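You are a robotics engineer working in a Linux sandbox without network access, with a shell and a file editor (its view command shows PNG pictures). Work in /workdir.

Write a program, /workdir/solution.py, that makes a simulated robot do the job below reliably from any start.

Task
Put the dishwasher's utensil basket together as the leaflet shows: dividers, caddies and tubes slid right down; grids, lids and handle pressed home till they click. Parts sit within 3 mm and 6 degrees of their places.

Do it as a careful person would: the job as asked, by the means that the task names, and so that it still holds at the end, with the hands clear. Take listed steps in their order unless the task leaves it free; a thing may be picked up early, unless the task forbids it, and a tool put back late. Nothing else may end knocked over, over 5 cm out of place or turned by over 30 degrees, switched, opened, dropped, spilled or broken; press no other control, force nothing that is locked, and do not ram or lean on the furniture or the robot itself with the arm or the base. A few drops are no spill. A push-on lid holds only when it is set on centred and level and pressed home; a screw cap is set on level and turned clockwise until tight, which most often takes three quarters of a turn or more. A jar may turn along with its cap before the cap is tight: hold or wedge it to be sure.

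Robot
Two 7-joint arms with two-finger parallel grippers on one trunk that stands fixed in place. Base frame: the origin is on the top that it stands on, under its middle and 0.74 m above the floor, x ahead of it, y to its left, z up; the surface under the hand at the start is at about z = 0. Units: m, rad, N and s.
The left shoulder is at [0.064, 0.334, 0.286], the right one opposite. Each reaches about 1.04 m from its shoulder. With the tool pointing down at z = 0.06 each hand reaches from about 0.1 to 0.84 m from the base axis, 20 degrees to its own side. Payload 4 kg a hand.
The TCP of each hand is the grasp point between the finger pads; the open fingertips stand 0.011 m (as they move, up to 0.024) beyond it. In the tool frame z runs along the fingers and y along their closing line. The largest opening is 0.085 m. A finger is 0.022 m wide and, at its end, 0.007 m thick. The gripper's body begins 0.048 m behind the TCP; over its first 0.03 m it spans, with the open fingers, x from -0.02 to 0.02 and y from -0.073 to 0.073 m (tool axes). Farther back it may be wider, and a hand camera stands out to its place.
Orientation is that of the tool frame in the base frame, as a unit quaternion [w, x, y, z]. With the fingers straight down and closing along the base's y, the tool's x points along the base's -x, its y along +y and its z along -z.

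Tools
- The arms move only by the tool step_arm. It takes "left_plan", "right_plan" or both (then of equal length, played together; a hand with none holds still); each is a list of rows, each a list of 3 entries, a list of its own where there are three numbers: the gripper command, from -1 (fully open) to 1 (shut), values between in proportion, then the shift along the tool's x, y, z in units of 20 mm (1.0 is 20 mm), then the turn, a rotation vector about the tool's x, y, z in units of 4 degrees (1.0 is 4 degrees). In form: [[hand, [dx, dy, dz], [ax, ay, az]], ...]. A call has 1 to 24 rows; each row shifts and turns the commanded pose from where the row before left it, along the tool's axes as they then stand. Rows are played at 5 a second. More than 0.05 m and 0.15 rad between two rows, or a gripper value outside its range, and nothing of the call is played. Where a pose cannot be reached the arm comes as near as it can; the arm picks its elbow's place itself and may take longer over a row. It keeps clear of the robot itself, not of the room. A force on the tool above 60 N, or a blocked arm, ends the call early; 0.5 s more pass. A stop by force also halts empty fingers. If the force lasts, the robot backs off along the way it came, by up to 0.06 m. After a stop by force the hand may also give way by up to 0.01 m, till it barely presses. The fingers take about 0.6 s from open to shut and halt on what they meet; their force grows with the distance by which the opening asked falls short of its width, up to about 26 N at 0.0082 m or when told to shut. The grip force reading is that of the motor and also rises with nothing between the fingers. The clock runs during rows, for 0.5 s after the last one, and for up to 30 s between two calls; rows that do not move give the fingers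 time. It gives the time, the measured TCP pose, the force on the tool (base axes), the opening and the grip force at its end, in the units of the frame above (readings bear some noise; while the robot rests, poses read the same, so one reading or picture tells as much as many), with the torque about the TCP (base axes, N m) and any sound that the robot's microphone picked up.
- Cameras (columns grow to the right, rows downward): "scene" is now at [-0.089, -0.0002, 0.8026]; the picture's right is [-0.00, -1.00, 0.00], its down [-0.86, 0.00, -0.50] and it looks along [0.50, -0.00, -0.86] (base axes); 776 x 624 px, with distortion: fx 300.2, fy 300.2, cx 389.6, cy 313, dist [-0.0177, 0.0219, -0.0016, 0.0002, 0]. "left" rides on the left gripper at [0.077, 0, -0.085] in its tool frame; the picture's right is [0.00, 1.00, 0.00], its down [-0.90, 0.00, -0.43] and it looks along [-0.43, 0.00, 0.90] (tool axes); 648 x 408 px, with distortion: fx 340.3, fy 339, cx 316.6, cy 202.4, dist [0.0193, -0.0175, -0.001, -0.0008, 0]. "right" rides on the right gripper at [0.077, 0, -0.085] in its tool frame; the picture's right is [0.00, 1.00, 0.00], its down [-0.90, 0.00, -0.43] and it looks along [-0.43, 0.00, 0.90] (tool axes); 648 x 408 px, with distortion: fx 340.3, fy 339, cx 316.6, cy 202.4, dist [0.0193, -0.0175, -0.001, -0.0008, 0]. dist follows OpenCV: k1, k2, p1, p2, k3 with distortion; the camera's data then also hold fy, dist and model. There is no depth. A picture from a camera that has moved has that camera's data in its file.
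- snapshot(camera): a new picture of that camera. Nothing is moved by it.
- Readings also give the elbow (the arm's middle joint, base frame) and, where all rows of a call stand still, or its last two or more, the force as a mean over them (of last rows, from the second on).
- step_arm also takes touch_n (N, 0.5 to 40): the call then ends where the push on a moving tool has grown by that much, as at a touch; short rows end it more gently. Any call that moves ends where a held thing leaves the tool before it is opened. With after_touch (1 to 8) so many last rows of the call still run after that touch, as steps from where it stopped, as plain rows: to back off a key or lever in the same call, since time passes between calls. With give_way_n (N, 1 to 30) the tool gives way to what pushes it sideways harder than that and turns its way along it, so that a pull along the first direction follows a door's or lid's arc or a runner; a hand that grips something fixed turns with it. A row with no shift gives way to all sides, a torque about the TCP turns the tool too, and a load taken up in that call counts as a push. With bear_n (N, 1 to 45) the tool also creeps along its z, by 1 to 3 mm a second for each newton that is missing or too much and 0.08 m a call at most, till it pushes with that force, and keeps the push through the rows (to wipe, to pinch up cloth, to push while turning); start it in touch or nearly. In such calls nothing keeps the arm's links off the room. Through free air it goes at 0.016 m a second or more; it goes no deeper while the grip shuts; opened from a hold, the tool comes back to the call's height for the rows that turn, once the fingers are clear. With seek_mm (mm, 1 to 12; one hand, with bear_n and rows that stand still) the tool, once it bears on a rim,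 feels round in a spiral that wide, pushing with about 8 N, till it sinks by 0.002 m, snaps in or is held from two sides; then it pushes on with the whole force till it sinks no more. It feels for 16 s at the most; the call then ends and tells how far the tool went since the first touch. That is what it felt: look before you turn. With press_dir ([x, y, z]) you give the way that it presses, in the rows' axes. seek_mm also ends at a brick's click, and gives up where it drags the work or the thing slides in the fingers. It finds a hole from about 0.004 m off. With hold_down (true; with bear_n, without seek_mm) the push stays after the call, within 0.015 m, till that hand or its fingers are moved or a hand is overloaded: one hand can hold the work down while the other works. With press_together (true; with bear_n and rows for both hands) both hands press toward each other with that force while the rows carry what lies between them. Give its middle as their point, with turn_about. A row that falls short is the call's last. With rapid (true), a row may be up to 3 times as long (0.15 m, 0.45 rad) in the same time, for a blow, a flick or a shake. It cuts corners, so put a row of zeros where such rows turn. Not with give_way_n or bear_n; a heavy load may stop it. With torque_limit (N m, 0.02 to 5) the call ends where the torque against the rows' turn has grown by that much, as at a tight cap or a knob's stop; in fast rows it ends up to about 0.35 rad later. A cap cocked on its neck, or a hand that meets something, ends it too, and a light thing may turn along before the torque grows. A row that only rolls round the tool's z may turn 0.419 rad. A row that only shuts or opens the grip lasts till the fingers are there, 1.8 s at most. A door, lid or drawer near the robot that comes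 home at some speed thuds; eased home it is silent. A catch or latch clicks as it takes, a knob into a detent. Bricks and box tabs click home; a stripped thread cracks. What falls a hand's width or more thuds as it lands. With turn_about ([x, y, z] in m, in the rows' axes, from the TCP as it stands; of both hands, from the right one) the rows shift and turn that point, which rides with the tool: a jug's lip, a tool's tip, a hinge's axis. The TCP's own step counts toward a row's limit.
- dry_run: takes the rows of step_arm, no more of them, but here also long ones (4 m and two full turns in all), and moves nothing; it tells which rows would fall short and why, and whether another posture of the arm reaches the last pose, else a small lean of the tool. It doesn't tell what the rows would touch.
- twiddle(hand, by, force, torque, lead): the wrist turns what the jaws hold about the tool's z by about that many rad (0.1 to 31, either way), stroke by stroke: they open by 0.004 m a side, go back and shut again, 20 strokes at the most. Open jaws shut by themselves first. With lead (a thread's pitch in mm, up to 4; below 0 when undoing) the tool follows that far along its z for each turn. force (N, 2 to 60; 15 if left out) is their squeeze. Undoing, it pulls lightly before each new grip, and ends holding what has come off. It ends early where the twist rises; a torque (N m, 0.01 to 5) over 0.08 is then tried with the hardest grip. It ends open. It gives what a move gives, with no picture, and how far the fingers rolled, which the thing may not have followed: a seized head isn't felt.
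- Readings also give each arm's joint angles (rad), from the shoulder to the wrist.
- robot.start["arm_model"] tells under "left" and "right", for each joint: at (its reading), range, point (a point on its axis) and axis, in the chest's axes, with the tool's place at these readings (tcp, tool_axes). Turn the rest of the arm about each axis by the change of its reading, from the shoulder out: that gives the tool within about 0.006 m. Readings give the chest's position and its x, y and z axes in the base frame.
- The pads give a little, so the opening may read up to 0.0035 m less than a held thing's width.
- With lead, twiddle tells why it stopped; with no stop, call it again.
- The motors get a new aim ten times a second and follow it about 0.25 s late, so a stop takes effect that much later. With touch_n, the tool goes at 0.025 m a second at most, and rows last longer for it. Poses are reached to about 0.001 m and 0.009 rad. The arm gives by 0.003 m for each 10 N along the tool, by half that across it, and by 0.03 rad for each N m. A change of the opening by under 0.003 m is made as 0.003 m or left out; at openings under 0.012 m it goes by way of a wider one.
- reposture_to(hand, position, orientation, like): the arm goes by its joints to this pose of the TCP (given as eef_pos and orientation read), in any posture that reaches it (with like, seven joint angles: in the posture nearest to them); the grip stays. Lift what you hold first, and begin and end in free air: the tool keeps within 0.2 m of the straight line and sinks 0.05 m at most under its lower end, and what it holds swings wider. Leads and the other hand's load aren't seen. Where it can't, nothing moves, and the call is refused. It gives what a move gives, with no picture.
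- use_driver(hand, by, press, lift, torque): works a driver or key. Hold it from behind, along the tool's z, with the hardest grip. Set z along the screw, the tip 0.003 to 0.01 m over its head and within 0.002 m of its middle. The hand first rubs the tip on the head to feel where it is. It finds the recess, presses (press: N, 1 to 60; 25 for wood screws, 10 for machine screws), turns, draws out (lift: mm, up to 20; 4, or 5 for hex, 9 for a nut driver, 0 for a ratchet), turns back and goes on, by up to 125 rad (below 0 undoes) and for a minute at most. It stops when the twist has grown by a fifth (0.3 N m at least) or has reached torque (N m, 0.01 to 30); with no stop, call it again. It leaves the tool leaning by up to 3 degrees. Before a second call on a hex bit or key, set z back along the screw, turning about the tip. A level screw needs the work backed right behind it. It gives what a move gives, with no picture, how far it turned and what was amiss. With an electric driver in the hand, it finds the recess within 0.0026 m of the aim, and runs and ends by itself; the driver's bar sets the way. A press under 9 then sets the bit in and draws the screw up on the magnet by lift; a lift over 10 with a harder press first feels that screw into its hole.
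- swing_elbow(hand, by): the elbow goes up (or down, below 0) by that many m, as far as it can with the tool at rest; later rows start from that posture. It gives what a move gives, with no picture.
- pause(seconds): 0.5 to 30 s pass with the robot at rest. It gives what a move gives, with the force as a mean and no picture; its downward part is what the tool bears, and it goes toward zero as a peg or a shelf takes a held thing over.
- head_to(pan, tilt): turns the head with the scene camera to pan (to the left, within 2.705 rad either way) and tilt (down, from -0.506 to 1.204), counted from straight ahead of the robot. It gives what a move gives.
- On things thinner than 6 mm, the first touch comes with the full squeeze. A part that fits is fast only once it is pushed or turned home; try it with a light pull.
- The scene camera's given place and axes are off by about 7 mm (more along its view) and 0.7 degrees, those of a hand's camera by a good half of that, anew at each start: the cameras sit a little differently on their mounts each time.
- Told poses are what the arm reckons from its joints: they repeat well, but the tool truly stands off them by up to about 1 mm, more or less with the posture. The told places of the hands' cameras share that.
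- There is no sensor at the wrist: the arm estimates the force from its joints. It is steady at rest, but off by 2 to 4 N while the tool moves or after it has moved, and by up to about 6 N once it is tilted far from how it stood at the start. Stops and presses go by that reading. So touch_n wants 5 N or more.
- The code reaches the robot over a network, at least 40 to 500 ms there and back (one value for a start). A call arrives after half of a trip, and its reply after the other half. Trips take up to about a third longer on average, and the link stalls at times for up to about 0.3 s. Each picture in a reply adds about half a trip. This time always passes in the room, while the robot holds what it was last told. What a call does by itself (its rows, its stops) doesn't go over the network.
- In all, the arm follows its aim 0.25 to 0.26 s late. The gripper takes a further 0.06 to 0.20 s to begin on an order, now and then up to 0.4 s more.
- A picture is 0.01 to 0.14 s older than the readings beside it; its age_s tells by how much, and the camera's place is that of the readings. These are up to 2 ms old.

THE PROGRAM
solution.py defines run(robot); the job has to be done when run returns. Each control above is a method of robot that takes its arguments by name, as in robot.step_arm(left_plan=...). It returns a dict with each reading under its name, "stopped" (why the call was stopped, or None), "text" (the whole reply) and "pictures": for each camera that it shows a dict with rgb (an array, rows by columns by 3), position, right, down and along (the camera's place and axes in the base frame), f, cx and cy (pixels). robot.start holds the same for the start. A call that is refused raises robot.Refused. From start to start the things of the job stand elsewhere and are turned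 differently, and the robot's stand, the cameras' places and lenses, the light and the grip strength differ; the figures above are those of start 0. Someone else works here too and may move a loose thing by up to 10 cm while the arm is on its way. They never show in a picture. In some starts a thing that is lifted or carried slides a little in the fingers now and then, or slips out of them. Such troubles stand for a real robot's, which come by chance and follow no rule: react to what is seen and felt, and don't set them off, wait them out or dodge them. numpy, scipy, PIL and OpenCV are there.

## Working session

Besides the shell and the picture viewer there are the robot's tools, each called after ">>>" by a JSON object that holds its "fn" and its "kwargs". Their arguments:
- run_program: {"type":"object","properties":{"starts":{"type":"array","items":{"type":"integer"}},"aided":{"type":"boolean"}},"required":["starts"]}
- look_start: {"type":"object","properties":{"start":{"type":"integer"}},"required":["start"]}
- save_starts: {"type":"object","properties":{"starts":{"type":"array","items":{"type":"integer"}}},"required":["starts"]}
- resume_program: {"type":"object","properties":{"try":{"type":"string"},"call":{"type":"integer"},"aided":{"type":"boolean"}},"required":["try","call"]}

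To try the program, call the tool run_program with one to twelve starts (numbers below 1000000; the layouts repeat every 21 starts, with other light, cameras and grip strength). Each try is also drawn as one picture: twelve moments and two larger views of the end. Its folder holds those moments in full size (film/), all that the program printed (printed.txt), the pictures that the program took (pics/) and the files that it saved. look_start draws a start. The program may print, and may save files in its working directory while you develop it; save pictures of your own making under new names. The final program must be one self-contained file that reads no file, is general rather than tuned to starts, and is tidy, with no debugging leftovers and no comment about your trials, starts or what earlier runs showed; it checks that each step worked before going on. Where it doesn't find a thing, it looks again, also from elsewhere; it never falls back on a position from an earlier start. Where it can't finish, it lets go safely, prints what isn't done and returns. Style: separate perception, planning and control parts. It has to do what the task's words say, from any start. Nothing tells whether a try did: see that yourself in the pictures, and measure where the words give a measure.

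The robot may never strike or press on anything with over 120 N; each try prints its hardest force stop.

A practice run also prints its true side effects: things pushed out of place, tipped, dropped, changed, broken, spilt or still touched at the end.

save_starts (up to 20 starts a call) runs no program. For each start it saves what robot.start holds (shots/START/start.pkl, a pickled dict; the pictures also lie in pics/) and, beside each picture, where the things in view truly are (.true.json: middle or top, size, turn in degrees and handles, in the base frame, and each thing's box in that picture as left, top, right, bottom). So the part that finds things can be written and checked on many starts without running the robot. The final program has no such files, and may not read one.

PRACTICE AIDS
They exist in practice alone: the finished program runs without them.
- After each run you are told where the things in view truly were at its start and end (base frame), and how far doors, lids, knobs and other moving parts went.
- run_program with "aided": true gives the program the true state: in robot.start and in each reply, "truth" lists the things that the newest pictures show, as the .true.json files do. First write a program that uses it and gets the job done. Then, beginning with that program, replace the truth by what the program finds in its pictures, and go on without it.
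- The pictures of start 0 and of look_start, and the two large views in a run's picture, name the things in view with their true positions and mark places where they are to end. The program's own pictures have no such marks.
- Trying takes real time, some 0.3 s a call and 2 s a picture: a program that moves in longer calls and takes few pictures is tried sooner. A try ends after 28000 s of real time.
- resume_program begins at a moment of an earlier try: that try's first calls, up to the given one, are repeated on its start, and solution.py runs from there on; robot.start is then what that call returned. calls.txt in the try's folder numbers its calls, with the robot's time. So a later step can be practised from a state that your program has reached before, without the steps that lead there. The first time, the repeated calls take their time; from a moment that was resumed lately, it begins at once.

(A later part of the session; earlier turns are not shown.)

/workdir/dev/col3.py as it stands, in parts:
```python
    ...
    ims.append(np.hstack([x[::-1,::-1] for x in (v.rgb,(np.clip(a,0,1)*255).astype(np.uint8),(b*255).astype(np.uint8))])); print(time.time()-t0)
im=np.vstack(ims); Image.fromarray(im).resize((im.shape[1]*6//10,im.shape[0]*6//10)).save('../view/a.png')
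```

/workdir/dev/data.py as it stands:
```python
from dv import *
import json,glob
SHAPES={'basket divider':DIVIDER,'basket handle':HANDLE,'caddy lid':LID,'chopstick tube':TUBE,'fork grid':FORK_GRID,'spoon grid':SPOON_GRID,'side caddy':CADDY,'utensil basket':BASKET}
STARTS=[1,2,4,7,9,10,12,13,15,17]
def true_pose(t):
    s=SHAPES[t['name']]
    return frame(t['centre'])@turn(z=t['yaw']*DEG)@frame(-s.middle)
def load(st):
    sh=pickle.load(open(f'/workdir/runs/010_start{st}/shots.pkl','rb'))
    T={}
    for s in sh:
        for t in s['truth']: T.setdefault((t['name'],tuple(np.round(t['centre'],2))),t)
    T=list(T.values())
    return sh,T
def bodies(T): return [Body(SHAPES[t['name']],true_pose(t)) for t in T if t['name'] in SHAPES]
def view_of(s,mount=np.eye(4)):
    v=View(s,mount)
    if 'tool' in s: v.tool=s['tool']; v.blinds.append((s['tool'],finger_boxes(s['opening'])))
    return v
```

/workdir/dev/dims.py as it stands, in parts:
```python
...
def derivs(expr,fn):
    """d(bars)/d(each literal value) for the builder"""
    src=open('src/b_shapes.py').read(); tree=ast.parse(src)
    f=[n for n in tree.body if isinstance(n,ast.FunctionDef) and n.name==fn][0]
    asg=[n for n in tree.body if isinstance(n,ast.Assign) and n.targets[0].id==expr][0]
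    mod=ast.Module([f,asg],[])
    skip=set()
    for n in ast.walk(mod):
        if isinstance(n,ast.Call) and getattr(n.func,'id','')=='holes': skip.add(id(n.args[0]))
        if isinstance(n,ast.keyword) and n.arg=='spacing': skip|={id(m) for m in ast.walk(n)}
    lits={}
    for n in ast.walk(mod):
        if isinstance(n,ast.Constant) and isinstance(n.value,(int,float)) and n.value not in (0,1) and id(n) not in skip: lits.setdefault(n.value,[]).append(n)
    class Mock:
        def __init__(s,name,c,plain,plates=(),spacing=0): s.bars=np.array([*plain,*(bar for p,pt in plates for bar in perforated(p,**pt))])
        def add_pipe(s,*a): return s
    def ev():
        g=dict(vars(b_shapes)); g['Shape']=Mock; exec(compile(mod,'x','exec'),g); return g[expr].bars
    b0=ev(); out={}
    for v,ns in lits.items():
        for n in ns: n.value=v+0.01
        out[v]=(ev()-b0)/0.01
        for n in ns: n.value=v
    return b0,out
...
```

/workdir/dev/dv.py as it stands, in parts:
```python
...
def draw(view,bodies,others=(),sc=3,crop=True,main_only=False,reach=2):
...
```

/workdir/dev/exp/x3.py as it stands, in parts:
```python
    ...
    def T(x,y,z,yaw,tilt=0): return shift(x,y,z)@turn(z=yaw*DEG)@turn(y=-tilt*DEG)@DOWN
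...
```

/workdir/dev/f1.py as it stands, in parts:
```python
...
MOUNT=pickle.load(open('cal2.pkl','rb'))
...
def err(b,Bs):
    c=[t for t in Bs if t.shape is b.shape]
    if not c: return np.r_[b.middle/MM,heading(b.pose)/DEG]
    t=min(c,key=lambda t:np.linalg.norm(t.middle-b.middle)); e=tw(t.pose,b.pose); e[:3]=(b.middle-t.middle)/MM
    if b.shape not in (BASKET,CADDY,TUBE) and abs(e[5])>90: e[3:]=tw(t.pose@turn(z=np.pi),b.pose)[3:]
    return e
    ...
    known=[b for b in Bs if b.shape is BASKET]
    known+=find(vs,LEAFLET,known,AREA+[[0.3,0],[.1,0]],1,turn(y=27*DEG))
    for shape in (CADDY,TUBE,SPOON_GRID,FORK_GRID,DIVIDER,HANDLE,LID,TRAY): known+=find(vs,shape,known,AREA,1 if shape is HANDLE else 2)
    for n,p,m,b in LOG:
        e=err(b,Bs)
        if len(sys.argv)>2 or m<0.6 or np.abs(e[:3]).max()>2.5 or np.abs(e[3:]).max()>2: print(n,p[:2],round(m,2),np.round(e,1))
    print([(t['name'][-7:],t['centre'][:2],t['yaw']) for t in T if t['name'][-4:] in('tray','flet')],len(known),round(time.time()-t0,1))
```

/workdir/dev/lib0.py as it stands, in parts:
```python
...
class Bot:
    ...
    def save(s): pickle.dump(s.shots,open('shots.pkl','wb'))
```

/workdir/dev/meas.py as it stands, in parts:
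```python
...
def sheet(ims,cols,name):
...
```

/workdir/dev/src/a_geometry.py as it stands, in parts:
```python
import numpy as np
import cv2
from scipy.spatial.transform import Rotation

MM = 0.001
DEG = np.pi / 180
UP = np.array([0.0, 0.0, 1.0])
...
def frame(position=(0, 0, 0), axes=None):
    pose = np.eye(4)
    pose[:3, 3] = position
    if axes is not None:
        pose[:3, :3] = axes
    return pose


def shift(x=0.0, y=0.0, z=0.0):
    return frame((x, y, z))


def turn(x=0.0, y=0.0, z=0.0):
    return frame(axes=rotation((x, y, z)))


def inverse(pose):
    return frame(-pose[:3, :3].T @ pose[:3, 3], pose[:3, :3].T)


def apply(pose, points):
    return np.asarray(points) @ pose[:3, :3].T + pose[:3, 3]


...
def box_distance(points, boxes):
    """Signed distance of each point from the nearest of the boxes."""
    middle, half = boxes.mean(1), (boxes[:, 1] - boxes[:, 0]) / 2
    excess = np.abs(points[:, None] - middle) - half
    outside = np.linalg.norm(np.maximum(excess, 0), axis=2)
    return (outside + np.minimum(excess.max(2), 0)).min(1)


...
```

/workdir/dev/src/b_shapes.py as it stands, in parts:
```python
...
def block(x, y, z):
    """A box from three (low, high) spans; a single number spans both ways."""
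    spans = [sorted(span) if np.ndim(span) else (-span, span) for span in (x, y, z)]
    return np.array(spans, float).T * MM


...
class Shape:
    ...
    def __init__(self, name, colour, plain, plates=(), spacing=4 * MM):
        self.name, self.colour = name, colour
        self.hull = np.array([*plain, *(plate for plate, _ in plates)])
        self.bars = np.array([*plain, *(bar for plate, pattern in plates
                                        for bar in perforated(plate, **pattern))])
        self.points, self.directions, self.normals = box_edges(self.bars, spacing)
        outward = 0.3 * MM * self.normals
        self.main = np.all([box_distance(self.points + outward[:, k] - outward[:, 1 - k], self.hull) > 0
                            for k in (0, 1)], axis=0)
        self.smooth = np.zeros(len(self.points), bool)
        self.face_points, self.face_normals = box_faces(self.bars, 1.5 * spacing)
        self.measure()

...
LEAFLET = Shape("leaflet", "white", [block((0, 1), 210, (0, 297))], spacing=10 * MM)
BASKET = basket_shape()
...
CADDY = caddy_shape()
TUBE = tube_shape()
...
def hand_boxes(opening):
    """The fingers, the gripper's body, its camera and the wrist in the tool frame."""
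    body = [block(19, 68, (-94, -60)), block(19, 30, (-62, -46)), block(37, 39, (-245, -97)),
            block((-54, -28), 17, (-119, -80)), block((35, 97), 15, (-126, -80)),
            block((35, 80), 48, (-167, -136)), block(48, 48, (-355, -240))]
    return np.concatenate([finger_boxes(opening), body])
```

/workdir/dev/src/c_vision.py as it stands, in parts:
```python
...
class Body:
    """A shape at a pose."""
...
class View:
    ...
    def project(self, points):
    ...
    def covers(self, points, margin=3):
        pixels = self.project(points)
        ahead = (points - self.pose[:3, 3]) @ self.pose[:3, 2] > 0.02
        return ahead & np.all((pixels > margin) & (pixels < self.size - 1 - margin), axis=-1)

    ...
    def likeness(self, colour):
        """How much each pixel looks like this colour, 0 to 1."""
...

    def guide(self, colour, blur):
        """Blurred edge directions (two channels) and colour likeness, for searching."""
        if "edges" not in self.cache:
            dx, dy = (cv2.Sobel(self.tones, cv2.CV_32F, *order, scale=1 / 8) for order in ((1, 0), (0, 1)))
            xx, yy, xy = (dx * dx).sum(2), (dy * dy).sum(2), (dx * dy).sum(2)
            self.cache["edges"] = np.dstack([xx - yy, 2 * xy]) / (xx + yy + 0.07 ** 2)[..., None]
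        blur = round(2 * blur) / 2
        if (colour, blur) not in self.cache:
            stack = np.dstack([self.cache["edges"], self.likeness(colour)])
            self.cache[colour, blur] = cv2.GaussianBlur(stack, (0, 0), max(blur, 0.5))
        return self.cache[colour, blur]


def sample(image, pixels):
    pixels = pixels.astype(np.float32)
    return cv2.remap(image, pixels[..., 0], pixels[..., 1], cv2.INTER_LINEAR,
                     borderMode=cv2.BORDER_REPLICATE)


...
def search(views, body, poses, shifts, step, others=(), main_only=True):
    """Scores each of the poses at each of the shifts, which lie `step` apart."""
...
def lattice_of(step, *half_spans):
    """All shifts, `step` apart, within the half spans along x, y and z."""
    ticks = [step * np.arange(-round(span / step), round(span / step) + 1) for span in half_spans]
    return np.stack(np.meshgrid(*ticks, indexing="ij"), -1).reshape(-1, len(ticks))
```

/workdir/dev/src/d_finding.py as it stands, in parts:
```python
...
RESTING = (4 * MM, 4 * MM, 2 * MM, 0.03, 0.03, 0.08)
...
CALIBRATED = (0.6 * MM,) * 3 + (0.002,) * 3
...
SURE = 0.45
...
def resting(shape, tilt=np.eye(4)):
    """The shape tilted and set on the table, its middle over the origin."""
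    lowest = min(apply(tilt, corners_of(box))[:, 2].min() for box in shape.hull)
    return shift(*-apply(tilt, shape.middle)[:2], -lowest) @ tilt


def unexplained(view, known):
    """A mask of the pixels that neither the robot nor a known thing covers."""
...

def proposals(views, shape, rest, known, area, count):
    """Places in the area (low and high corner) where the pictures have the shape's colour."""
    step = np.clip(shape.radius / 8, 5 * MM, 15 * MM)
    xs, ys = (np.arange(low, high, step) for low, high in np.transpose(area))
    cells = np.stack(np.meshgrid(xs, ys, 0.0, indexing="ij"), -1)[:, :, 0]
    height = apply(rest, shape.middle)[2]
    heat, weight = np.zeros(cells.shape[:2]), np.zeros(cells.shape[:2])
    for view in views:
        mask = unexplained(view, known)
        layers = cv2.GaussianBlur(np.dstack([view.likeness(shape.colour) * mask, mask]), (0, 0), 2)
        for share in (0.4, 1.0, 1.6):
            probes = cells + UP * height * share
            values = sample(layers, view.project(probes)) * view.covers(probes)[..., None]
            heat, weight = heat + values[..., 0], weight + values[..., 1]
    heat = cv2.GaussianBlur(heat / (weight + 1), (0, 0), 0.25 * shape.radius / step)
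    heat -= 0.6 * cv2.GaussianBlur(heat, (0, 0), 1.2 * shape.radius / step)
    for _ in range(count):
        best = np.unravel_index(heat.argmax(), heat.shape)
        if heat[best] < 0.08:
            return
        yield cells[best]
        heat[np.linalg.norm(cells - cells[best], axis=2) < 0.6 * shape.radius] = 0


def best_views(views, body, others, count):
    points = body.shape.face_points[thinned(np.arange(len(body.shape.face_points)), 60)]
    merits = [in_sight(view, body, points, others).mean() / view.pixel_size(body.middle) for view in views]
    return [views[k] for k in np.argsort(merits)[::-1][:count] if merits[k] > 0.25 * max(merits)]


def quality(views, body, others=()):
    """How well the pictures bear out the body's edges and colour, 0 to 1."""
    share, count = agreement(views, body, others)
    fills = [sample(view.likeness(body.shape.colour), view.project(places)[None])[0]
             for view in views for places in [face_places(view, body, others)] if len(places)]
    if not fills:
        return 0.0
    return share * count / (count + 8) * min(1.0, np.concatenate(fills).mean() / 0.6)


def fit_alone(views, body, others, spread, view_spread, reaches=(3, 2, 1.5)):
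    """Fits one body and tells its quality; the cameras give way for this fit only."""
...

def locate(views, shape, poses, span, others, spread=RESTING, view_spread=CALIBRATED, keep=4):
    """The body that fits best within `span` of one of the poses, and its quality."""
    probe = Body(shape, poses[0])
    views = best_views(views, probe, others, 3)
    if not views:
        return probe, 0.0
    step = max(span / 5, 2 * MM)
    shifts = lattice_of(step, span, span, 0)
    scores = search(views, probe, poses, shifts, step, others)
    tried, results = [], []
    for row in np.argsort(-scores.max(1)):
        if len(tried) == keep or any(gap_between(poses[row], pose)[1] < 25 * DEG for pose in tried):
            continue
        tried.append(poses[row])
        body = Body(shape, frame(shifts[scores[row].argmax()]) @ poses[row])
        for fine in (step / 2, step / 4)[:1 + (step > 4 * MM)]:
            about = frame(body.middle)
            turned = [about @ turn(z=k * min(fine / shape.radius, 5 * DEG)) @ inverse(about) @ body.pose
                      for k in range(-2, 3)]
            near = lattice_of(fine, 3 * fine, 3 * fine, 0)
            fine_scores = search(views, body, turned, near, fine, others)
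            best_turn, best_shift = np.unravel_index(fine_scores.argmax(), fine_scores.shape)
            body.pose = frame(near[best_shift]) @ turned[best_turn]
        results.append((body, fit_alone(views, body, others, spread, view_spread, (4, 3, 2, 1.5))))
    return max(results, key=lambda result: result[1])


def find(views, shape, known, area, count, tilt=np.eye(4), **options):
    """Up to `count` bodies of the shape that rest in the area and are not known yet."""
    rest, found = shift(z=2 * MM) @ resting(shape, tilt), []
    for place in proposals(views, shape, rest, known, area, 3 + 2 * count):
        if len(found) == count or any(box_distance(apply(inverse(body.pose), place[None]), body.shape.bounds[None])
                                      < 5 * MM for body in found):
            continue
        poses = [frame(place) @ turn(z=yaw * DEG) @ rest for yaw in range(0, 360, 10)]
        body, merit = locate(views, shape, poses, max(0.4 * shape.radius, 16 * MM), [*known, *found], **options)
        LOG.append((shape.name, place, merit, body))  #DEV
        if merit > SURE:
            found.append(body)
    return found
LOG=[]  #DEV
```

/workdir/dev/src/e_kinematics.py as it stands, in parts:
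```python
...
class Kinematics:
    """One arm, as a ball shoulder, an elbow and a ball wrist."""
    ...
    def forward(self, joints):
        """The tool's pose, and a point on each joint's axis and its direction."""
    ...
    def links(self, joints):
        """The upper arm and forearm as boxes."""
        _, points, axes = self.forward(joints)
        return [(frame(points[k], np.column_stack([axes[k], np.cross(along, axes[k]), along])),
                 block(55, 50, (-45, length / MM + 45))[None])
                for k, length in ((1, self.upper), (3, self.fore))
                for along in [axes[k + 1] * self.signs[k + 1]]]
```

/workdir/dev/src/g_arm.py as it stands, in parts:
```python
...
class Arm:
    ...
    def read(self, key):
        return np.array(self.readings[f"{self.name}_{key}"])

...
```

```bash
cd /workdir/dev; python3 - <<'E'
p='src/d_finding.py'; s=open(p).read()
a=s.index('def proposals('); b=s.index('def best_views')
s=s[:a]+'''def proposals(views, shape, rest, known, area, count):
    """Places in the area (low and high corner) where the pictures have a patch like the shape."""
    step = np.clip(shape.radius / 8, 5 * MM, 15 * MM)
    xs, ys = (np.arange(low, high, step) for low, high in np.transpose(area))
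    cells = np.stack(np.meshgrid(xs, ys, 0.0, indexing="ij"), -1)[:, :, 0]
    inside = apply(rest, shape.face_points)
    around = apply(rest, shape.outline + 3 * step * shape.normals[shape.main].sum(1))
    around = around[box_distance(apply(inverse(rest), around * (1, 1, 0) + UP * np.clip(
        around[:, 2:], inside[:, 2].min(), inside[:, 2].max())), shape.bounds[None]) > 2 * step]
    levels = np.unique(np.quantile(inside[:, 2], [0.15, 0.4, 0.65, 0.9]).round(2))
    volume = np.zeros((len(levels), *cells.shape[:2], 2), np.float32)
    for view in views:
        mask = unexplained(view, known)
        layers = cv2.GaussianBlur(np.dstack([view.likeness(shape.colour) * mask, mask]), (0, 0), 2)
        for layer, level in zip(volume, levels):
            layer += sample(layers, view.project(cells + UP * level)) * view.covers(cells + UP * level)[..., None]
    volume = volume[..., 0] / (volume[..., 1] + 0.3)
    points = np.concatenate([inside, around])
    weights = np.r_[np.full(len(inside), 1 / len(inside)), np.full(len(around), -0.7 / len(around))]
    level_of = np.abs(points[:, 2:] - levels).argmin(1)
    half = int(np.hypot(*points.T[:2]).max() / step) + 2
    heat = np.zeros(cells.shape[:2], np.float32)
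    for yaw in range(0, 360, 15):
        kernels = np.zeros((len(levels), 2 * half + 1, 2 * half + 1), np.float32)
        offsets = np.round(apply(turn(z=yaw * DEG), points)[:, :2] / step).astype(int) + half
        np.add.at(kernels, (level_of, *offsets.T), weights)
        heat = np.maximum(heat, sum(cv2.filter2D(layer, -1, kernel, borderType=cv2.BORDER_CONSTANT)
                                    for layer, kernel in zip(volume, kernels)))
    for _ in range(count):
        best = np.unravel_index(heat.argmax(), heat.shape)
        if heat[best] < 0.12:
            return
        HEAT[0] = heat[best]  #DEV
        yield cells[best]
        heat[np.linalg.norm(cells - cells[best], axis=2) < 0.6 * shape.radius] = 0


'''+s[b:]
a=s.index('def find(')
s=s[:a]+'''def find(views, shape, known, area, count, tilt=np.eye(4), **options):
    """Up to `count` bodies of the shape that rest in the area and are not known yet."""
    rest, found = shift(z=2 * MM) @ resting(shape, tilt), []
    for place in proposals(views, shape, rest, known, area, 4 + 2 * count):
        poses = [frame(place) @ turn(z=yaw * DEG) @ rest for yaw in range(0, 360, 10)]
        body, merit = locate(views, shape, poses, max(0.3 * shape.radius, 16 * MM), [*known, *found], **options)
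        LOG.append((shape.name, np.r_[place[:2], HEAT[0]], merit, body))  #DEV
        if merit > SURE and all(np.linalg.norm(body.middle - other.middle) > 15 * MM for other in found):
            found.append(body)
        if len(found) == count:
            break
    return found
LOG=[];HEAT=[0]  #DEV
'''
open(p,'w').write(s)
p='data.py'; s=open(p).read()
s=s.replace("from dv import *","from dv import *\nfrom e_kinematics import *\nKIN={}")
s=s.replace("    T={}\n","    T={}\n    for k in ('left','right'): KIN[k]=Kinematics(sh[0]['model'][k],shift(z=0.2857))\n")
s=s.replace("    return v\n","""    if 'joints' in s:
        for k,q in s['joints'].items():
            v.blinds+=KIN[k].links(np.array(q))+[(frame(KIN[k].shoulder*(1,1,0)),block(50,50,(0,300))[None])]
            if k!=s['cam']: v.blinds.append((KIN[k].forward(np.array(q))[0],hand_boxes(.085)))
    return v
""")
open(p,'w').write(s)
E
sed -i 's/print(n,p\[:2\]/print(n,p/' f1.py
python3 f1.py "[1,10]" v; python3 f1.py "[2,4,7,9,12,13,15,17]"
```

```text
--- 1
basket [0.46 0.06 0.59] 0.63 [ 3.   0.6  2.   0.   0.  -0.5]
leaflet [0.56 0.12 0.46] 0.38 [ 666.4   76.6  132.3 -125.1]
leaflet [ 0.65 -0.01  0.4 ] 0.46 [676.3  15.9 134.8   3.5]
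caddy [0.24 0.33 0.69] 0.73 [-1.   0.5 -0.1 -0.2  0.2  0. ]
caddy [0.27 0.48 0.67] 0.75 [-1.2  0.6 -0.5 -0.   0.1  0.1]
tube [ 0.45 -0.19  0.82] 0.86 [ 0.1  1.9  0.7 -0.4 -0.4  0.3]
tube [ 0.45 -0.27  0.75] 0.82 [-0.4  0.7 -1.7  0.1 -0.3 -1.4]
spoon grid [ 0.37 -0.15  0.83] 0.76 [ 0.1  1.5  0.4 -0.7 -0.2  0. ]
spoon grid [ 0.15 -0.25  0.8 ] 0.8 [-0.9  1.1 -0.1  0.2  1.4 -0.1]
fork grid [ 0.24 -0.15  0.77] 0.85 [-0.4  0.9  0.8  1.1  0.2  0. ]
fork grid [ 0.24 -0.31  0.73] 0.87 [-0.4  0.5  0.8  0.1  0.1 -0. ]
divider [0.7  0.22 0.62] 0.28 [ 294.1 -159.1   -3.6   -2.1   -1.1  -17.8]
divider [0.53 0.26 0.61] 0.28 [ 121.6 -143.5   -1.5    2.4    2.   -85.9]
divider [0.64 0.03 0.57] 0.4 [ 222.9 -373.9   -1.7   -0.6    0.4   -0.7]
divider [ 0.06 -0.51  0.56] 0.1 [-359.2 -895.    -2.3   -0.4    0.    62.7]
divider [ 0.56 -0.07  0.54] 0.31 [ 163.6 -475.    -1.8    0.1    0.1  -56.8]
divider [0.52 0.23 0.54] 0.29 [ 122.7 -167.7   -0.3    0.8   -0.   -86. ]
divider [ 0.59 -0.1   0.53] 0.27 [ 205.9 -498.8   -2.8   -0.2    3.6   -7.1]
divider [0.7  0.26 0.53] 0.29 [ 286.  -155.6   -2.9   -1.6   -1.2  -19.7]
handle [ 0.02 -0.    0.4 ] 0.27 [-392.6 -316.2   -2.1    0.5    1.3   81.2]
handle [ 0.35 -0.28  0.39] 0.13 [ -36.  -621.8   -1.4   -0.1    0.1   39.3]
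handle [ 0.35 -0.22  0.39] 0.21 [ -31.5 -542.8   -3.3    1.1   -0.6   39.2]
handle [0.4  0.33 0.38] 0.68 [-0.3  0.  -2.3 -0.1 -0.2  0.3]
caddy lid [ 0.36 -0.23  0.72] 0.81 [-0.7  0.8 -2.  -0.2 -0.8 -0. ]
caddy lid [ 0.36 -0.31  0.7 ] 0.82 [-0.8  0.4 -1.4 -0.3 -1.1  0. ]
tray [0.34 0.41 0.64] 0.62 [339.6 402.2   3.8 -89.7]
tray [ 0.33 -0.24  0.49] 0.69 [ 338.8 -230.4    5.5   90. ]
[('leaflet', [0.626, 0.105], -87.0), ('id tray', [0.34, -0.23], -90.0), ('er tray', [0.34, 0.4], -90.0)] 15 26.5
--- 10
basket [0.46 0.09 0.56] 0.57 [ -0.3   1.6   2.   -0.   -0.  179.4]
leaflet [0.56 0.17 0.46] 0.92 [605.1 167.4 134.3  -0.2]
caddy [0.28 0.38 0.66] 0.82 [ 0.4  0.4  0.1 -0.   0.1  0.4]
caddy [0.25 0.53 0.66] 0.76 [ 0.2 -0.5 -0.9  0.3 -0.1  0. ]
tube [ 0.45 -0.14  0.79] 0.87 [ 0.5 -1.2 -1.8  0.1 -0.2 -1.5]
tube [ 0.45 -0.22  0.75] 0.87 [ 0.7  0.5 -0.3  0.2 -0.4 -0.8]
spoon grid [ 0.37 -0.1   0.82] 0.77 [ 0.7 -0.5 -0.6 -1.1 -0.   0.1]
spoon grid [ 0.24 -0.18  0.82] 0.87 [ 0.5 -0.2  0.3  0.1 -0.2  0.2]
fork grid [ 0.24 -0.26  0.75] 0.86 [ 1.  -0.4  1.4 -0.1 -0.1  0.2]
fork grid [ 0.09 -0.12  0.64] 0.75 [ 0.2 -0.1 -0.5  0.1 -0.   0.3]
divider [0.57 0.16 0.63] 0.44 [ 188.2 -276.7   -1.6    1.    -3.8  -87.5]
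divider [0.63 0.15 0.56] 0.0 [ 239.8 -292.3   -2.     0.     0.   -86. ]
divider [ 0.7  -0.08  0.54] 0.26 [ 336.  -504.8   -2.1    2.     0.6   58.6]
divider [0.61 0.36 0.53] 0.45 [200.7 -83.9  -5.   -3.8   2.4  -5.7]
divider [0.6  0.13 0.53] 0.0 [ 208.  -316.1   -2.     0.     0.   -86. ]
divider [ 0.05 -0.44  0.51] 0.12 [-319.8 -901.6   -1.8   -0.2   -0.3  -78. ]
divider [0.54 0.   0.5 ] 0.29 [ 157.  -464.4   -1.8   -0.8    0.8  -26.3]
divider [ 0.07 -0.51  0.49] 0.05 [-325.4 -962.7   -2.1   -2.2   -1.2  -59.9]
handle [ 0.02 -0.    0.48] 0.37 [-388.4 -355.    -1.6    1.5   -1.8   40.3]
handle [ 0.35 -0.18  0.39] 0.2 [ -12.2 -536.2   -2.3    0.6   -0.3   36.1]
handle [0.38 0.38 0.38] 0.69 [ 0.8 -0.7 -0.9 -0.6 -0.2  0.7]
caddy lid [ 0.36 -0.18  0.71] 0.86 [ 0.4  0.2 -0.3 -0.4 -0.9  0. ]
caddy lid [ 0.36 -0.26  0.71] 0.85 [ 0.6 -0.1  0.2 -0.1 -1.   0.1]
tray [0.33 0.45 0.6 ] 0.65 [329.2 451.    3.3  86.2]
tray [ 0.34 -0.18  0.44] 0.64 [ 340.5 -179.6    5.8   90.3]
[('leaflet', [0.627, 0.167], -90.0), ('id tray', [0.34, -0.18], -90.0), ('er tray', [0.327, 0.45], -94.0)] 15 18.9
--- 2
basket [0.4  0.06 0.62] 0.6 [ -7.9  -0.2   2.    0.   -0.  178.8]
leaflet [0.57 0.06 0.47] 0.92 [616.   86.6 134.1  -0. ]
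tube [ 0.45 -0.19  0.82] 0.81 [ -3.5  -6.   -1.7   0.2  -0.4 -95.7]
tube [ 0.45 -0.27  0.74] 0.86 [ 0.4 -0.3 -0.9  0.2 -0.3 -2.1]
divider [0.56 0.26 0.61] 0.24 [ 149.2 -105.7   -2.5   -2.6    1.3   66.6]
divider [ 0.07 -0.51  0.57] 0.09 [-364.6 -864.1   -2.    -1.6   -0.3   41.8]
divider [ 0.69 -0.08  0.57] 0.92 [ 264.4 -435.    -2.5   12.8    2.    24.2]
divider [0.55 0.22 0.55] 0.22 [ 119.  -133.4   -1.     1.    -2.7   54.3]
divider [ 0.56 -0.09  0.53] 0.35 [ 137.4 -445.9   -2.1   -3.8    0.9   76.5]
handle [ 0.36 -0.22  0.42] 0.2 [ -53.7 -497.6   -0.6    1.    -0.8   37.3]
handle [ 0.36 -0.28  0.41] 0.16 [ -58.7 -532.6   -1.6    0.3   -1.3   52.6]
handle [ 0.02 -0.    0.39] 0.24 [-422.9 -278.9   -1.8   -0.3    1.    69.1]
handle [0.39 0.3  0.36] 0.33 [-31.6 -30.   -3.1  -2.8  -1.2 -76.2]
handle [0.65 0.3  0.31] 0.17 [247.4   5.5  -1.    1.4  -2.8   4.7]
tray [0.36 0.36 0.63] 0.65 [362.7 363.    5.9  89.6]
tray [ 0.33 -0.22  0.37] 0.56 [ 339.8 -232.2    4.7  -89.9]
[('leaflet', [0.64, 0.085], -90.0), ('id tray', [0.34, -0.23], -90.0), ('er tray', [0.363, 0.364], -91.0)] 17 21.3
--- 4
leaflet [0.57 0.24 0.49] 0.93 [620.2 238.1 136.1   0.1]
tube [ 0.45 -0.14  0.78] 0.78 [ -1.6  -8.6  -1.6   0.4  -0.7 -79.1]
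fork grid [ 0.18 -0.1   0.7 ] 0.87 [ 1.8  1.2  0.5  0.6 -4.7 -0.7]
divider [0.64 0.03 0.54] 0.37 [ 234.6 -401.2   -2.5    2.3   -0.5    8.9]
divider [0.7  0.07 0.53] 0.35 [ 289.6 -386.3   -2.     2.9   -1.4  -47.4]
divider [0.66 0.1  0.51] 0.38 [ 224.2 -367.    -2.9    0.4    0.1  -14.9]
divider [ 0.05 -0.44  0.51] 0.12 [-379.7 -873.9   -2.2    2.1   -1.    24. ]
divider [0.56 0.07 0.5 ] 0.32 [ 170.8 -392.9   -4.6   -1.4   -2.5  -41.9]
divider [ 0.7  -0.02  0.48] 0.4 [ 293.  -432.4   -5.4    3.3   -1.1   36.2]
divider [0.7  0.03 0.48] 0.42 [ 282.  -407.    -1.6   -0.1    0.5   -3.9]
divider [0.64 0.44 0.48] 0.27 [218.6   4.2  -3.3  -0.    0.8   2.3]
handle [ 0.36 -0.18  0.45] 0.25 [ -49.3 -544.1   -3.7    0.8   -0.4   43.8]
handle [0.41 0.37 0.45] 0.7 [ 1.9 -3.1 -2.7  0.7 -0.3  0.9]
caddy lid [ 0.36 -0.18  0.7 ] 0.73 [ 2.2  2.9 -2.3  0.9 -1.1 -0.5]
tray [0.34 0.44 0.59] 0.65 [349.8 434.5   3.2  94.3]
tray [ 0.33 -0.18  0.41] 0.58 [ 341.6 -181.6    5.   -89.7]
[('leaflet', [0.64, 0.239], -90.0), ('id tray', [0.34, -0.18], -90.0), ('er tray', [0.348, 0.434], -86.0)] 15 20.7
--- 7
leaflet [0.56 0.2  0.47] 0.46 [607.3 233.4 134.2 -68.2]
tube [ 0.44 -0.2   0.78] 0.82 [ -1.   -3.8  -1.2   0.2  -0.2 -58.9]
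spoon grid [ 0.14 -0.21  0.71] 0.71 [ 0.  -1.  -0.2 -0.8 -3.8  0.4]
divider [0.55 0.36 0.59] 0.24 [145.5 -84.   -2.1   0.6   1.3 -86.9]
divider [0.68 0.02 0.59] 0.32 [ 257.5 -424.4   -1.4   -0.1    1.   -18.9]
divider [ 0.7  -0.04  0.58] 0.25 [ 318.3 -513.5   -3.3    3.5    1.1  -31.7]
divider [0.61 0.38 0.58] 0.2 [211.2 -72.9  -2.7  -1.3   0.8 -55. ]
divider [0.55 0.2  0.58] 0.37 [ 137.4 -259.5   -2.4   -0.4    0.3  -87.2]
divider [ 0.7  -0.08  0.57] 0.21 [ 324.  -542.2   -1.     0.4   -2.4  -22. ]
divider [0.53 0.16 0.56] 0.36 [ 136.8 -273.    -2.1   -0.     0.6  -87.4]
divider [0.58 0.4  0.54] 0.23 [186.2 -44.1  -2.6   1.3  -1.7  -4.2]
handle [ 0.02 -0.    0.46] 0.34 [-392.6 -360.3   -2.5    1.7   -1.    43.5]
tray [0.34 0.45 0.57] 0.65 [341.8 453.4   3.  -95.1]
tray [ 0.3  -0.22  0.43] 0.67 [ 322.1 -227.1    3.    82. ]
[('leaflet', [0.631, 0.199], -93.0), ('id tray', [0.321, -0.225], -98.0), ('er tray', [0.34, 0.453], -95.0)] 15 23.5
--- 9
basket [0.45 0.18 0.58] 0.69 [ 1.4  3.2  2.  -0.  -0.  -0.3]
leaflet [0.54 0.15 0.48] 0.92 [602.7 151.2 133.8   3.6]
tube [ 0.45 -0.14  0.77] 0.7 [ -4.3  -3.8  -1.6   0.2  -0.3 -95.9]
tube [ 0.45 -0.22  0.76] 0.79 [ 0.2  0.6 -0.7  0.2 -0.3  2.5]
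divider [0.64 0.78 0.67] 0.19 [221.9 281.3  -0.1  -1.    0.2   1.4]
divider [0.53 0.31 0.62] 0.26 [ 115.4 -134.9   -1.2    0.4   -1.4   35.9]
divider [0.54 0.8  0.56] 0.18 [142.4 294.   -3.7   0.2  -1.   -2.2]
divider [0.6  0.78 0.56] 0.19 [221.9 281.4  -0.1  -1.    0.2   1.5]
divider [0.56 0.34 0.54] 0.29 [ 166.1 -124.8   -4.9   -0.4    4.8  -51.9]
divider [0.69 0.76 0.54] 0.15 [308.9 260.7   0.7  -0.2   8.7 -42.6]
divider [0.56 0.18 0.53] 0.4 [ 173.6 -272.6   -2.6   -0.3    0.2   82.3]
divider [ 0.04 -0.44  0.52] 0.1 [-375.2 -882.8   -2.5    1.7    0.5   20. ]
tray [0.34 0.45 0.61] 0.65 [340.1 452.2   2.5  90. ]
tray [ 0.33 -0.18  0.45] 0.65 [ 340.1 -179.5    5.9  -90. ]
[('leaflet', [0.625, 0.153], -87.0), ('id tray', [0.34, -0.18], -90.0), ('er tray', [0.34, 0.45], -90.0)] 15 22.3
--- 12
basket [0.42 0.17 0.62] 0.77 [ -9.3  -6.    2.    0.    0.  179.7]
leaflet [0.56 0.15 0.5 ] 0.9 [608.4 146.4 133.9  -0.1]
tube [ 0.45 -0.14  0.76] 0.67 [ 0.5 -4.6 -2.1 -0.5 -0.4 -1.6]
tube [ 0.45 -0.22  0.74] 0.76 [ 0.1 -1.3  0.5  0.  -0.5  7.7]
divider [0.64 0.78 0.65] 0.2 [210.9 292.3  -1.5   0.7  -0.6  -3.2]
divider [0.56 0.32 0.6 ] 0.32 [ 157.4 -126.1   -2.3   -3.4    7.2  -88.3]
divider [0.55 0.8  0.59] 0.2 [131.4 299.5  -2.8  -0.4  -0.9  -2.6]
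divider [0.54 0.   0.59] 0.31 [ 143.6 -457.5   -2.4    1.3   -0.2  -65.5]
divider [0.59 0.8  0.57] 0.21 [208.5 298.1  -1.4  -1.5   0.7   2.1]
divider [0.54 0.28 0.55] 0.23 [ 132.7 -135.4   -1.1   -1.7   -2.3   49.5]
divider [ 0.64 -0.05  0.54] 0.34 [ 208.3 -475.7   -0.3    1.5   -2.7   40.8]
divider [0.51 0.8  0.54] 0.21 [125.7 299.7  -3.2   0.2  -0.6  -2.4]
handle [0.41 0.37 0.5 ] 0.73 [ 1.1 -1.4 -2.7  1.  -0.2 -0.6]
tray [0.34 0.44 0.57] 0.58 [351.8 437.5   3.7  90.8]
tray [ 0.33 -0.18  0.36] 0.58 [ 341.1 -183.2    7.6   89.6]
[('id tray', [0.34, -0.18], -90.0), ('leaflet', [0.631, 0.149], -90.0), ('er tray', [0.35, 0.438], -89.0)] 15 19.9
--- 13
leaflet [0.57 0.17 0.49] 0.91 [614.  159.1 134.5   1.3]
tube [ 0.46 -0.17  0.77] 0.68 [  0.1  -4.8  -3.    0.3  -0.2 -53.8]
tube [ 0.45 -0.26  0.76] 0.81 [ 0.7  0.5 -1.2  0.1 -0.5  2.7]
spoon grid [ 0.18 -0.21  0.77] 0.78 [ 0.7  1.3 -0.7 -0.2 -5.1 -0.3]
divider [0.55 0.02 0.61] 0.31 [ 130.6 -418.7   -2.2    1.6    0.   -51.4]
divider [0.55 0.32 0.61] 0.24 [ 147.4 -106.5   -0.9   -1.    -0.9   71.6]
divider [ 0.69 -0.04  0.54] 0.37 [ 280.1 -482.6   -2.3    0.5    1.5    2.8]
divider [ 0.56 -0.02  0.54] 0.37 [ 153.1 -452.5   -0.9    2.4   -2.6  -68.8]
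divider [0.54 0.28 0.51] 0.28 [ 124.9 -142.3   -0.3    2.6    2.3  -87.4]
divider [0.68 0.34 0.51] 0.62 [ 253.2 -100.2   -3.3   -0.1    0.7  -13.4]
divider [0.56 0.18 0.5 ] 0.52 [ 171.1 -250.9   -4.8    0.4    1.9  -87.7]
tray [0.34 0.44 0.61] 0.6 [354.9 434.7   2.3  90.4]
tray [ 0.33 -0.22  0.4 ] 0.63 [ 340.5 -212.6    4.    87.8]
[('id tray', [0.34, -0.213], -92.0), ('leaflet', [0.638, 0.158], -88.0), ('er tray', [0.354, 0.434], -90.0)] 17 18.7
--- 15
basket [0.45 0.14 0.63] 0.61 [-3.4 -1.1  2.   0.   0.   0.7]
leaflet [0.57 0.14 0.46] 0.67 [576.7 139.7 133.  179.7]
caddy [0.29 0.53 0.71] 0.62 [-2.6  1.4 -1.9  0.1  0.2 -0.7]
caddy [0.24 0.39 0.71] 0.65 [  2.9   3.   -2.2   0.9  -0.4 180. ]
tube [ 0.43 -0.27  0.75] 0.72 [ -2.9  -2.   -1.9   0.3  -0.2 -69.2]
tube [ 0.44 -0.19  0.75] 0.73 [ -3.4  -1.   -0.5   0.1  -0.3 -54.6]
fork grid [ 0.14 -0.11  0.71] 0.81 [-1.   0.8  0.4 -0.1 -2.8  0.3]
divider [0.56 0.31 0.6 ] 0.25 [ 119.6 -156.1   -0.6   -1.3    1.7  -88.9]
divider [0.64 0.79 0.59] 0.23 [205.3 292.6  -0.7   0.5  -1.2  -2.4]
divider [ 0.55 -0.03  0.56] 0.3 [ 117.9 -453.3   -3.5   -2.7   -3.1  -89.9]
divider [ 0.69 -0.08  0.55] 0.31 [ 245.6 -519.3   -2.3    1.2   -0.6    2.3]
divider [0.57 0.16 0.54] 0.17 [ 156.5 -279.9   -2.4    0.7    0.6   84.5]
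divider [0.6  0.79 0.53] 0.26 [184.1 295.3   0.6  -8.7  10.7  52.6]
divider [0.55 0.8  0.51] 0.21 [121.9 300.2  -2.6  -0.2  -1.   -1.1]
divider [0.54 0.01 0.51] 0.32 [ 117.4 -425.2   -2.4   -2.6    1.9   89. ]
handle [ 0.02 -0.    0.49] 0.31 [-428.3 -354.2   -1.5    0.4   -0.2   41.4]
handle [ 0.34 -0.2   0.46] 0.19 [ -78.  -586.4   -2.9    0.9    1.6  -58.8]
handle [0.42 0.4  0.46] 0.7 [-0.5 -0.  -3.3  0.2 -0.3 -0.2]
tray [0.36 0.45 0.6 ] 0.59 [362.8 449.9   3.8  89. ]
tray [ 0.3  -0.22  0.51] 0.69 [ 322.  -213.2    5.9   82.7]
[('leaflet', [0.64, 0.135], -90.0), ('id tray', [0.323, -0.215], -97.0), ('er tray', [0.366, 0.448], -91.0)] 15 24.9
--- 17
basket [0.43 0.17 0.63] 0.74 [-0.5 -5.4  2.  -0.  -0.   0.5]
leaflet [0.56 0.15 0.48] 0.93 [607.1 138.3 134.3   0.5]
caddy [0.22 0.38 0.72] 0.66 [  -0.7    6.3   -1.2   -0.3   -0.2 -179.4]
fork grid [ 0.24 -0.12  0.78] 0.73 [-0.2  0.1  1.   3.4 -0.  -0.2]
divider [0.66 0.78 0.66] 0.1 [288.9 286.7  -0.1   0.9   3.3   8. ]
divider [0.54 0.3  0.63] 0.22 [ 148.4 -133.2   -2.5   -0.2   -0.7   50.5]
divider [ 0.6  -0.07  0.62] 0.32 [ 196.3 -504.    -5.3    0.2    1.7   21.5]
divider [0.62 0.78 0.6 ] 0.2 [214.5 288.9  -0.6   1.   -0.2  -0.3]
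divider [0.56 0.15 0.59] 0.43 [ 169.3 -279.3   -3.5   -1.8    1.6  -88.4]
divider [0.54 0.8  0.58] 0.3 [162.2 298.6  -0.9   1.7  -0.5 -80.6]
divider [0.58 0.79 0.56] 0.39 [173.6 294.1  -3.4   0.8  -0.4  80.6]
divider [0.59 0.13 0.54] 0.0 [ 183.1 -313.1   -2.     0.     0.   -89. ]
tray [0.34 0.45 0.58] 0.58 [344.5 443.9   5.7  89.6]
tray [ 0.33 -0.19  0.38] 0.62 [ 341.1 -197.6    2.6   89.2]
[('leaflet', [0.631, 0.136], -89.0), ('id tray', [0.341, -0.196], -91.0), ('er tray', [0.344, 0.444], -91.0)] 15 20.9
```

```bash
cd /workdir/dev; python3 - <<'E'
p='src/d_finding.py'; s=open(p).read()
s=s.replace('''        layers = cv2.GaussianBlur(np.dstack([view.likeness(shape.colour) * mask, mask]), (0, 0), 2)
''','''        likeness = view.likeness(shape.colour) * (view.busy() if shape.perforated else 1)
        layers = cv2.GaussianBlur(np.dstack([likeness * mask, mask]), (0, 0), 2)
''')
a=s.index('def find(')
s=s[:a]+'''def check_turn(views, body, others, **options):
    """Tries the body at all turns about its own axis, since several of them look much alike."""
    poses = [body.pose @ turn(z=yaw * DEG) for yaw in range(0, 360, 10 if body.shape is TUBE else 90)]
    return locate(views, body.shape, poses, 6 * MM, others, most_views=5, **options)


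def find(views, shape, known, area, count, tilt=np.eye(4), yaws=range(0, 360, 10), **options):
    """Up to `count` bodies of the shape that rest in the area and are not known yet."""
    rest, found = resting(shape, tilt), []
    for place in proposals(views, shape, rest, known, area, 4 + 2 * count):
        poses = [frame(place) @ turn(z=yaw * DEG) @ rest for yaw in yaws]
        body, merit = locate(views, shape, poses, max(0.4 * shape.radius, 16 * MM), [*known, *found], **options)
        if merit > 0.7 * SURE and shape in (BASKET, CADDY, TUBE):
            body, merit = check_turn(views, body, [*known, *found], **options)
        LOG.append((shape.name, np.r_[place[:2], HEAT[0]], merit, body))  #DEV
        if merit > SURE and all(np.linalg.norm(body.middle - other.middle) > 15 * MM for other in found):
            found.append(body)
        if len(found) == count:
            break
    return found
LOG=[];HEAT=[0]  #DEV
'''
s=s.replace("view_spread=CALIBRATED, keep=4):","view_spread=CALIBRATED, keep=4, most_views=3):").replace("best_views(views, probe, others, 3)","best_views(views, probe, others, most_views)")
s=s.replace("count / (count + 8)","count / (count + 15)")
s=s.replace('''    shifts = lattice_of(step, span, span, 0)
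''','''    shifts = lattice_of(step, span, span, 0) + UP * lift
''').replace('''    step = max(span / 5, 2 * MM)
''','''    step = max(span / 5, 2 * MM)
''').replace(" + UP * lift","")
s=s.replace("    rest, found = resting(shape, tilt), []","    rest, found = shift(z=2 * MM * (shape.radius < 0.11)) @ resting(shape, tilt), []")
open(p,'w').write(s)
p='src/b_shapes.py'; s=open(p).read()
s=s.replace("self.name, self.colour = name, colour","self.name, self.colour, self.perforated = name, colour, bool(plates)")
open(p,'w').write(s)
p='src/c_vision.py'; s=open(p).read()
s=s.replace('''    def guide(self, colour, blur):
        """Blurred edge directions (two channels) and colour likeness, for searching."""
        if "edges" not in self.cache:
            dx, dy = (cv2.Sobel(self.tones, cv2.CV_32F, *order, scale=1 / 8) for order in ((1, 0), (0, 1)))
            xx, yy, xy = (dx * dx).sum(2), (dy * dy).sum(2), (dx * dy).sum(2)
            self.cache["edges"] = np.dstack([xx - yy, 2 * xy]) / (xx + yy + 0.07 ** 2)[..., None]
        blur = round(2 * blur) / 2
        if (colour, blur) not in self.cache:
            stack = np.dstack([self.cache["edges"], self.likeness(colour)])
''','''    @cached_property
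    def edge_field(self):
        """Strength and direction of the edge at each pixel, as a vector at twice its angle."""
        dx, dy = (cv2.Sobel(self.tones, cv2.CV_32F, *order, scale=1 / 8) for order in ((1, 0), (0, 1)))
        xx, yy, xy = (dx * dx).sum(2), (dy * dy).sum(2), (dx * dy).sum(2)
        return np.dstack([xx - yy, 2 * xy]) / (xx + yy + 0.07 ** 2)[..., None]

    @cached_property
    def texture(self):
        """How full of edges each pixel's neighbourhood is, 0 to 1."""
        return np.minimum(1, 3 * cv2.GaussianBlur(np.linalg.norm(self.edge_field, axis=2), (0, 0), 3))

    def guide(self, colour, blur):
        """Blurred edge field (two channels) and colour likeness, for searching."""
        blur = round(2 * blur) / 2
        if (colour, blur) not in self.cache:
            stack = np.dstack([self.edge_field, self.likeness(colour)])
''')
open(p,'w').write(s)
p='src/a_geometry.py'; s=open(p).read()
s=s.replace("import numpy as np\nimport cv2\n","from functools import cached_property\n\nimport cv2\nimport numpy as np\n")
open(p,'w').write(s)
E
sed -i 's/view.busy()/view.texture/' src/d_finding.py
python3 - <<'E'
p='/workdir/dev/f1.py'; s=open(p).read()
s=s.replace("turn(y=27*DEG))","turn(y=27*DEG),range(-40,41,5))")
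s=s[:s.index("    for n,p,m,b in LOG:")]+'''    out=[]
    for n,p,m,b in LOG:
        e=err(b,Bs)
        if n=='tray' and m>.5: continue
        if m<SURE: out.append(f'no {n} {m:.2f}'); continue
        if m<0.6 or np.abs(e[:3]).max()>3.5 or abs(e[-1])>3: out.append(f'{n} {m:.2f} {np.round(e).astype(int).tolist()}')
    print(' | '.join(out),len(known),round(time.time()-t0,1))
'''
open(p,'w').write(s)
E
python3 f1.py "[1,2,4,7,9]" > /tmp/o1 & python3 f1.py "[10,12,13,15,17]" > /tmp/o2; wait; cat /tmp/o1 /tmp/o2
```

```text
--- 1
no leaflet 0.33 | no leaflet 0.33 | leaflet 0.51 [691, -129, 134, 3] | no divider 0.27 | no divider 0.26 | no divider 0.32 | no divider 0.31 | no divider 0.39 | no divider 0.25 | no divider 0.29 | no handle 0.13 | no handle 0.21 16 36.0
--- 2
basket 0.59 [-6, -1, 0, 0, 0, 180] | leaflet 0.85 [615, 86, 133, 0] | no handle 0.19 | no handle 0.16 17 28.7
--- 4
leaflet 0.88 [619, 240, 136, 0] | no divider 0.00 | no divider 0.00 | no divider 0.36 | no divider 0.32 | no divider 0.34 | no divider 0.30 | no divider 0.36 16 29.0
--- 7
no leaflet 0.34 | no leaflet 0.38 | no leaflet 0.22 | no leaflet 0.26 | no leaflet 0.41 | no leaflet 0.30 | no divider 0.36 | divider 0.47 [132, -397, -4, -2, -1, -88] 16 28.4
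--- 9
no leaflet 0.35 | no leaflet 0.22 | no leaflet 0.33 | no leaflet 0.13 | leaflet 0.81 [603, 147, 133, 4] | no divider 0.33 | no divider 0.32 | no divider 0.00 | no divider 0.32 | no divider 0.18 | no divider 0.23 | divider 0.56 [193, -306, -3, -6, -1, -10] | no divider 0.25 | no handle 0.27 | no handle 0.19 16 33.5
--- 10
basket 0.59 [-3, 4, 0, 0, 0, 179] | no leaflet 0.34 | no leaflet 0.33 | leaflet 0.89 [606, 167, 133, 0] | no divider 0.00 | divider 0.67 [215, -287, -3, -6, 0, -8] | no divider 0.00 | no divider 0.25 | no divider 0.34 | no divider 0.00 | no divider 0.00 | no divider 0.00 | no handle 0.21 | no handle 0.37 16 30.0
--- 12
basket 0.72 [-1, -4, 0, 0, 0, 0] | leaflet 0.83 [607, 145, 132, 0] | tube 0.67 [-2, 2, 0, 0, -1, 71] | no divider 0.00 | no divider 0.19 | divider 0.54 [167, 269, 2, -1, 0, 78] | no divider 0.00 | no divider 0.08 17 26.9
--- 13
leaflet 0.86 [615, 159, 133, 1] | tube 0.74 [1, 1, -2, 0, -1, 4] | no divider 0.20 | no divider 0.00 | no divider 0.00 | no divider 0.00 | no divider 0.35 | divider 0.85 [267, -420, -2, 15, 5, 32] 17 26.5
--- 15
no leaflet 0.31 | no leaflet 0.17 | no leaflet 0.37 | no leaflet 0.30 | no leaflet 0.26 | no leaflet 0.30 | caddy 0.62 [-5, 5, -1, 0, 0, 180] | tube 0.70 [-4, 6, -1, 0, 0, 72] | no divider 0.32 | no divider 0.29 | no divider 0.30 | no divider 0.28 | no divider 0.33 | no divider 0.31 | no divider 0.27 | no divider 0.31 | no handle 0.19 | no handle 0.22 14 35.1
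--- 17
basket 0.71 [-1, -5, 0, 0, 0, 0] | no leaflet 0.37 | no leaflet 0.39 | no leaflet 0.32 | no leaflet 0.36 | no leaflet 0.12 | no leaflet 0.10 | tube 0.72 [0, 0, -1, 0, 0, 3] | no divider 0.27 | no divider 0.39 | no divider 0.43 | no divider 0.36 | no divider 0.30 | no divider 0.33 | no divider 0.41 | no divider 0.30 14 33.4
```

```bash
cd /workdir/dev; cat > f2.py <<'E'
from f1 import *
ims=[]
for st in (7,15,1):
    sh,T=load(st); Bs=bodies(T); vs=[view_of(s,MOUNT[st,s['cam']]) for s in sh[1:19]]
    known=[b for b in Bs if b.shape is BASKET]
    t=[t for t in T if t['name'][-4:]=='flet'][0]
    L=Body(LEAFLET,shift(*t['centre'][:2])@turn(z=(t['yaw']+90)*DEG)@shift(-0.0895)@turn(y=27*DEG)); L0=L.pose
    bv=best_views(vs,L,known,3); print([vs.index(v) for v in bv])
    q=fit_alone(vs,L,known,RESTING,CALIBRATED,(4,3,2,1.5)); print(q,quality(bv,L,known),tw(L0,L.pose))
    for v in bv: ims.append(draw(v,[L],known,sc=1,crop=False))
    sh3=lattice_of(.02,.1,.1,0); sc=search(bv,L,[L.pose],sh3,.02,known)[0]; print(np.round(sc.reshape(11,11)[:,3:8].T*100))
sheet(ims,3,'../view/a.png')
im=Image.open('../view/a.png'); im.resize((im.width*2//3,im.height*2//3)).save('../view/a.png')
E
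python3 f2.py
```

```text
[9, 11, 16]
0.9034254860476507 0.5114591296125504 [-5.01 -1.86  4.44  0.02  2.84  0.42]
[[14. 16. 24. 45. 39. 50. 36. 47. 61. 60. 46.]
 [16. 15. 23. 48. 44. 61. 39. 37. 50. 57. 48.]
 [15. 16. 25. 49. 49. 67. 36. 28. 45. 57. 51.]
 [15. 18. 28. 53. 49. 62. 32. 27. 45. 56. 52.]
 [16. 21. 33. 53. 41. 53. 33. 30. 46. 53. 49.]]
[11, 3, 14]
0.8405605444840447 0.5120811183404971 [-3.    0.78  5.47 -0.03  2.76 -0.08]
[[15. 26. 51. 37. 44. 51. 24. 35. 52. 59. 47.]
 [16. 24. 48. 38. 46. 57. 25. 35. 52. 59. 48.]
 [14. 22. 45. 37. 46. 61. 28. 38. 56. 59. 47.]
 [12. 19. 39. 35. 42. 61. 31. 40. 59. 59. 46.]
 [10. 15. 33. 33. 38. 56. 33. 42. 58. 58. 46.]]
[12, 13, 16]
0.8998938897720005 0.2941485855119357 [-2.65 -1.59  6.65 -0.21  2.85  0.4 ]
[[ 9. 12. 27. 46. 40. 49. 25. 36. 54. 56. 41.]
 [10. 13. 28. 47. 46. 56. 27. 35. 50. 51. 38.]
 [10. 13. 28. 45. 48. 60. 31. 37. 48. 45. 33.]
 [10. 14. 28. 43. 46. 57. 34. 40. 47. 41. 29.]
 [10. 15. 27. 41. 43. 50. 34. 43. 47. 38. 25.]]
```

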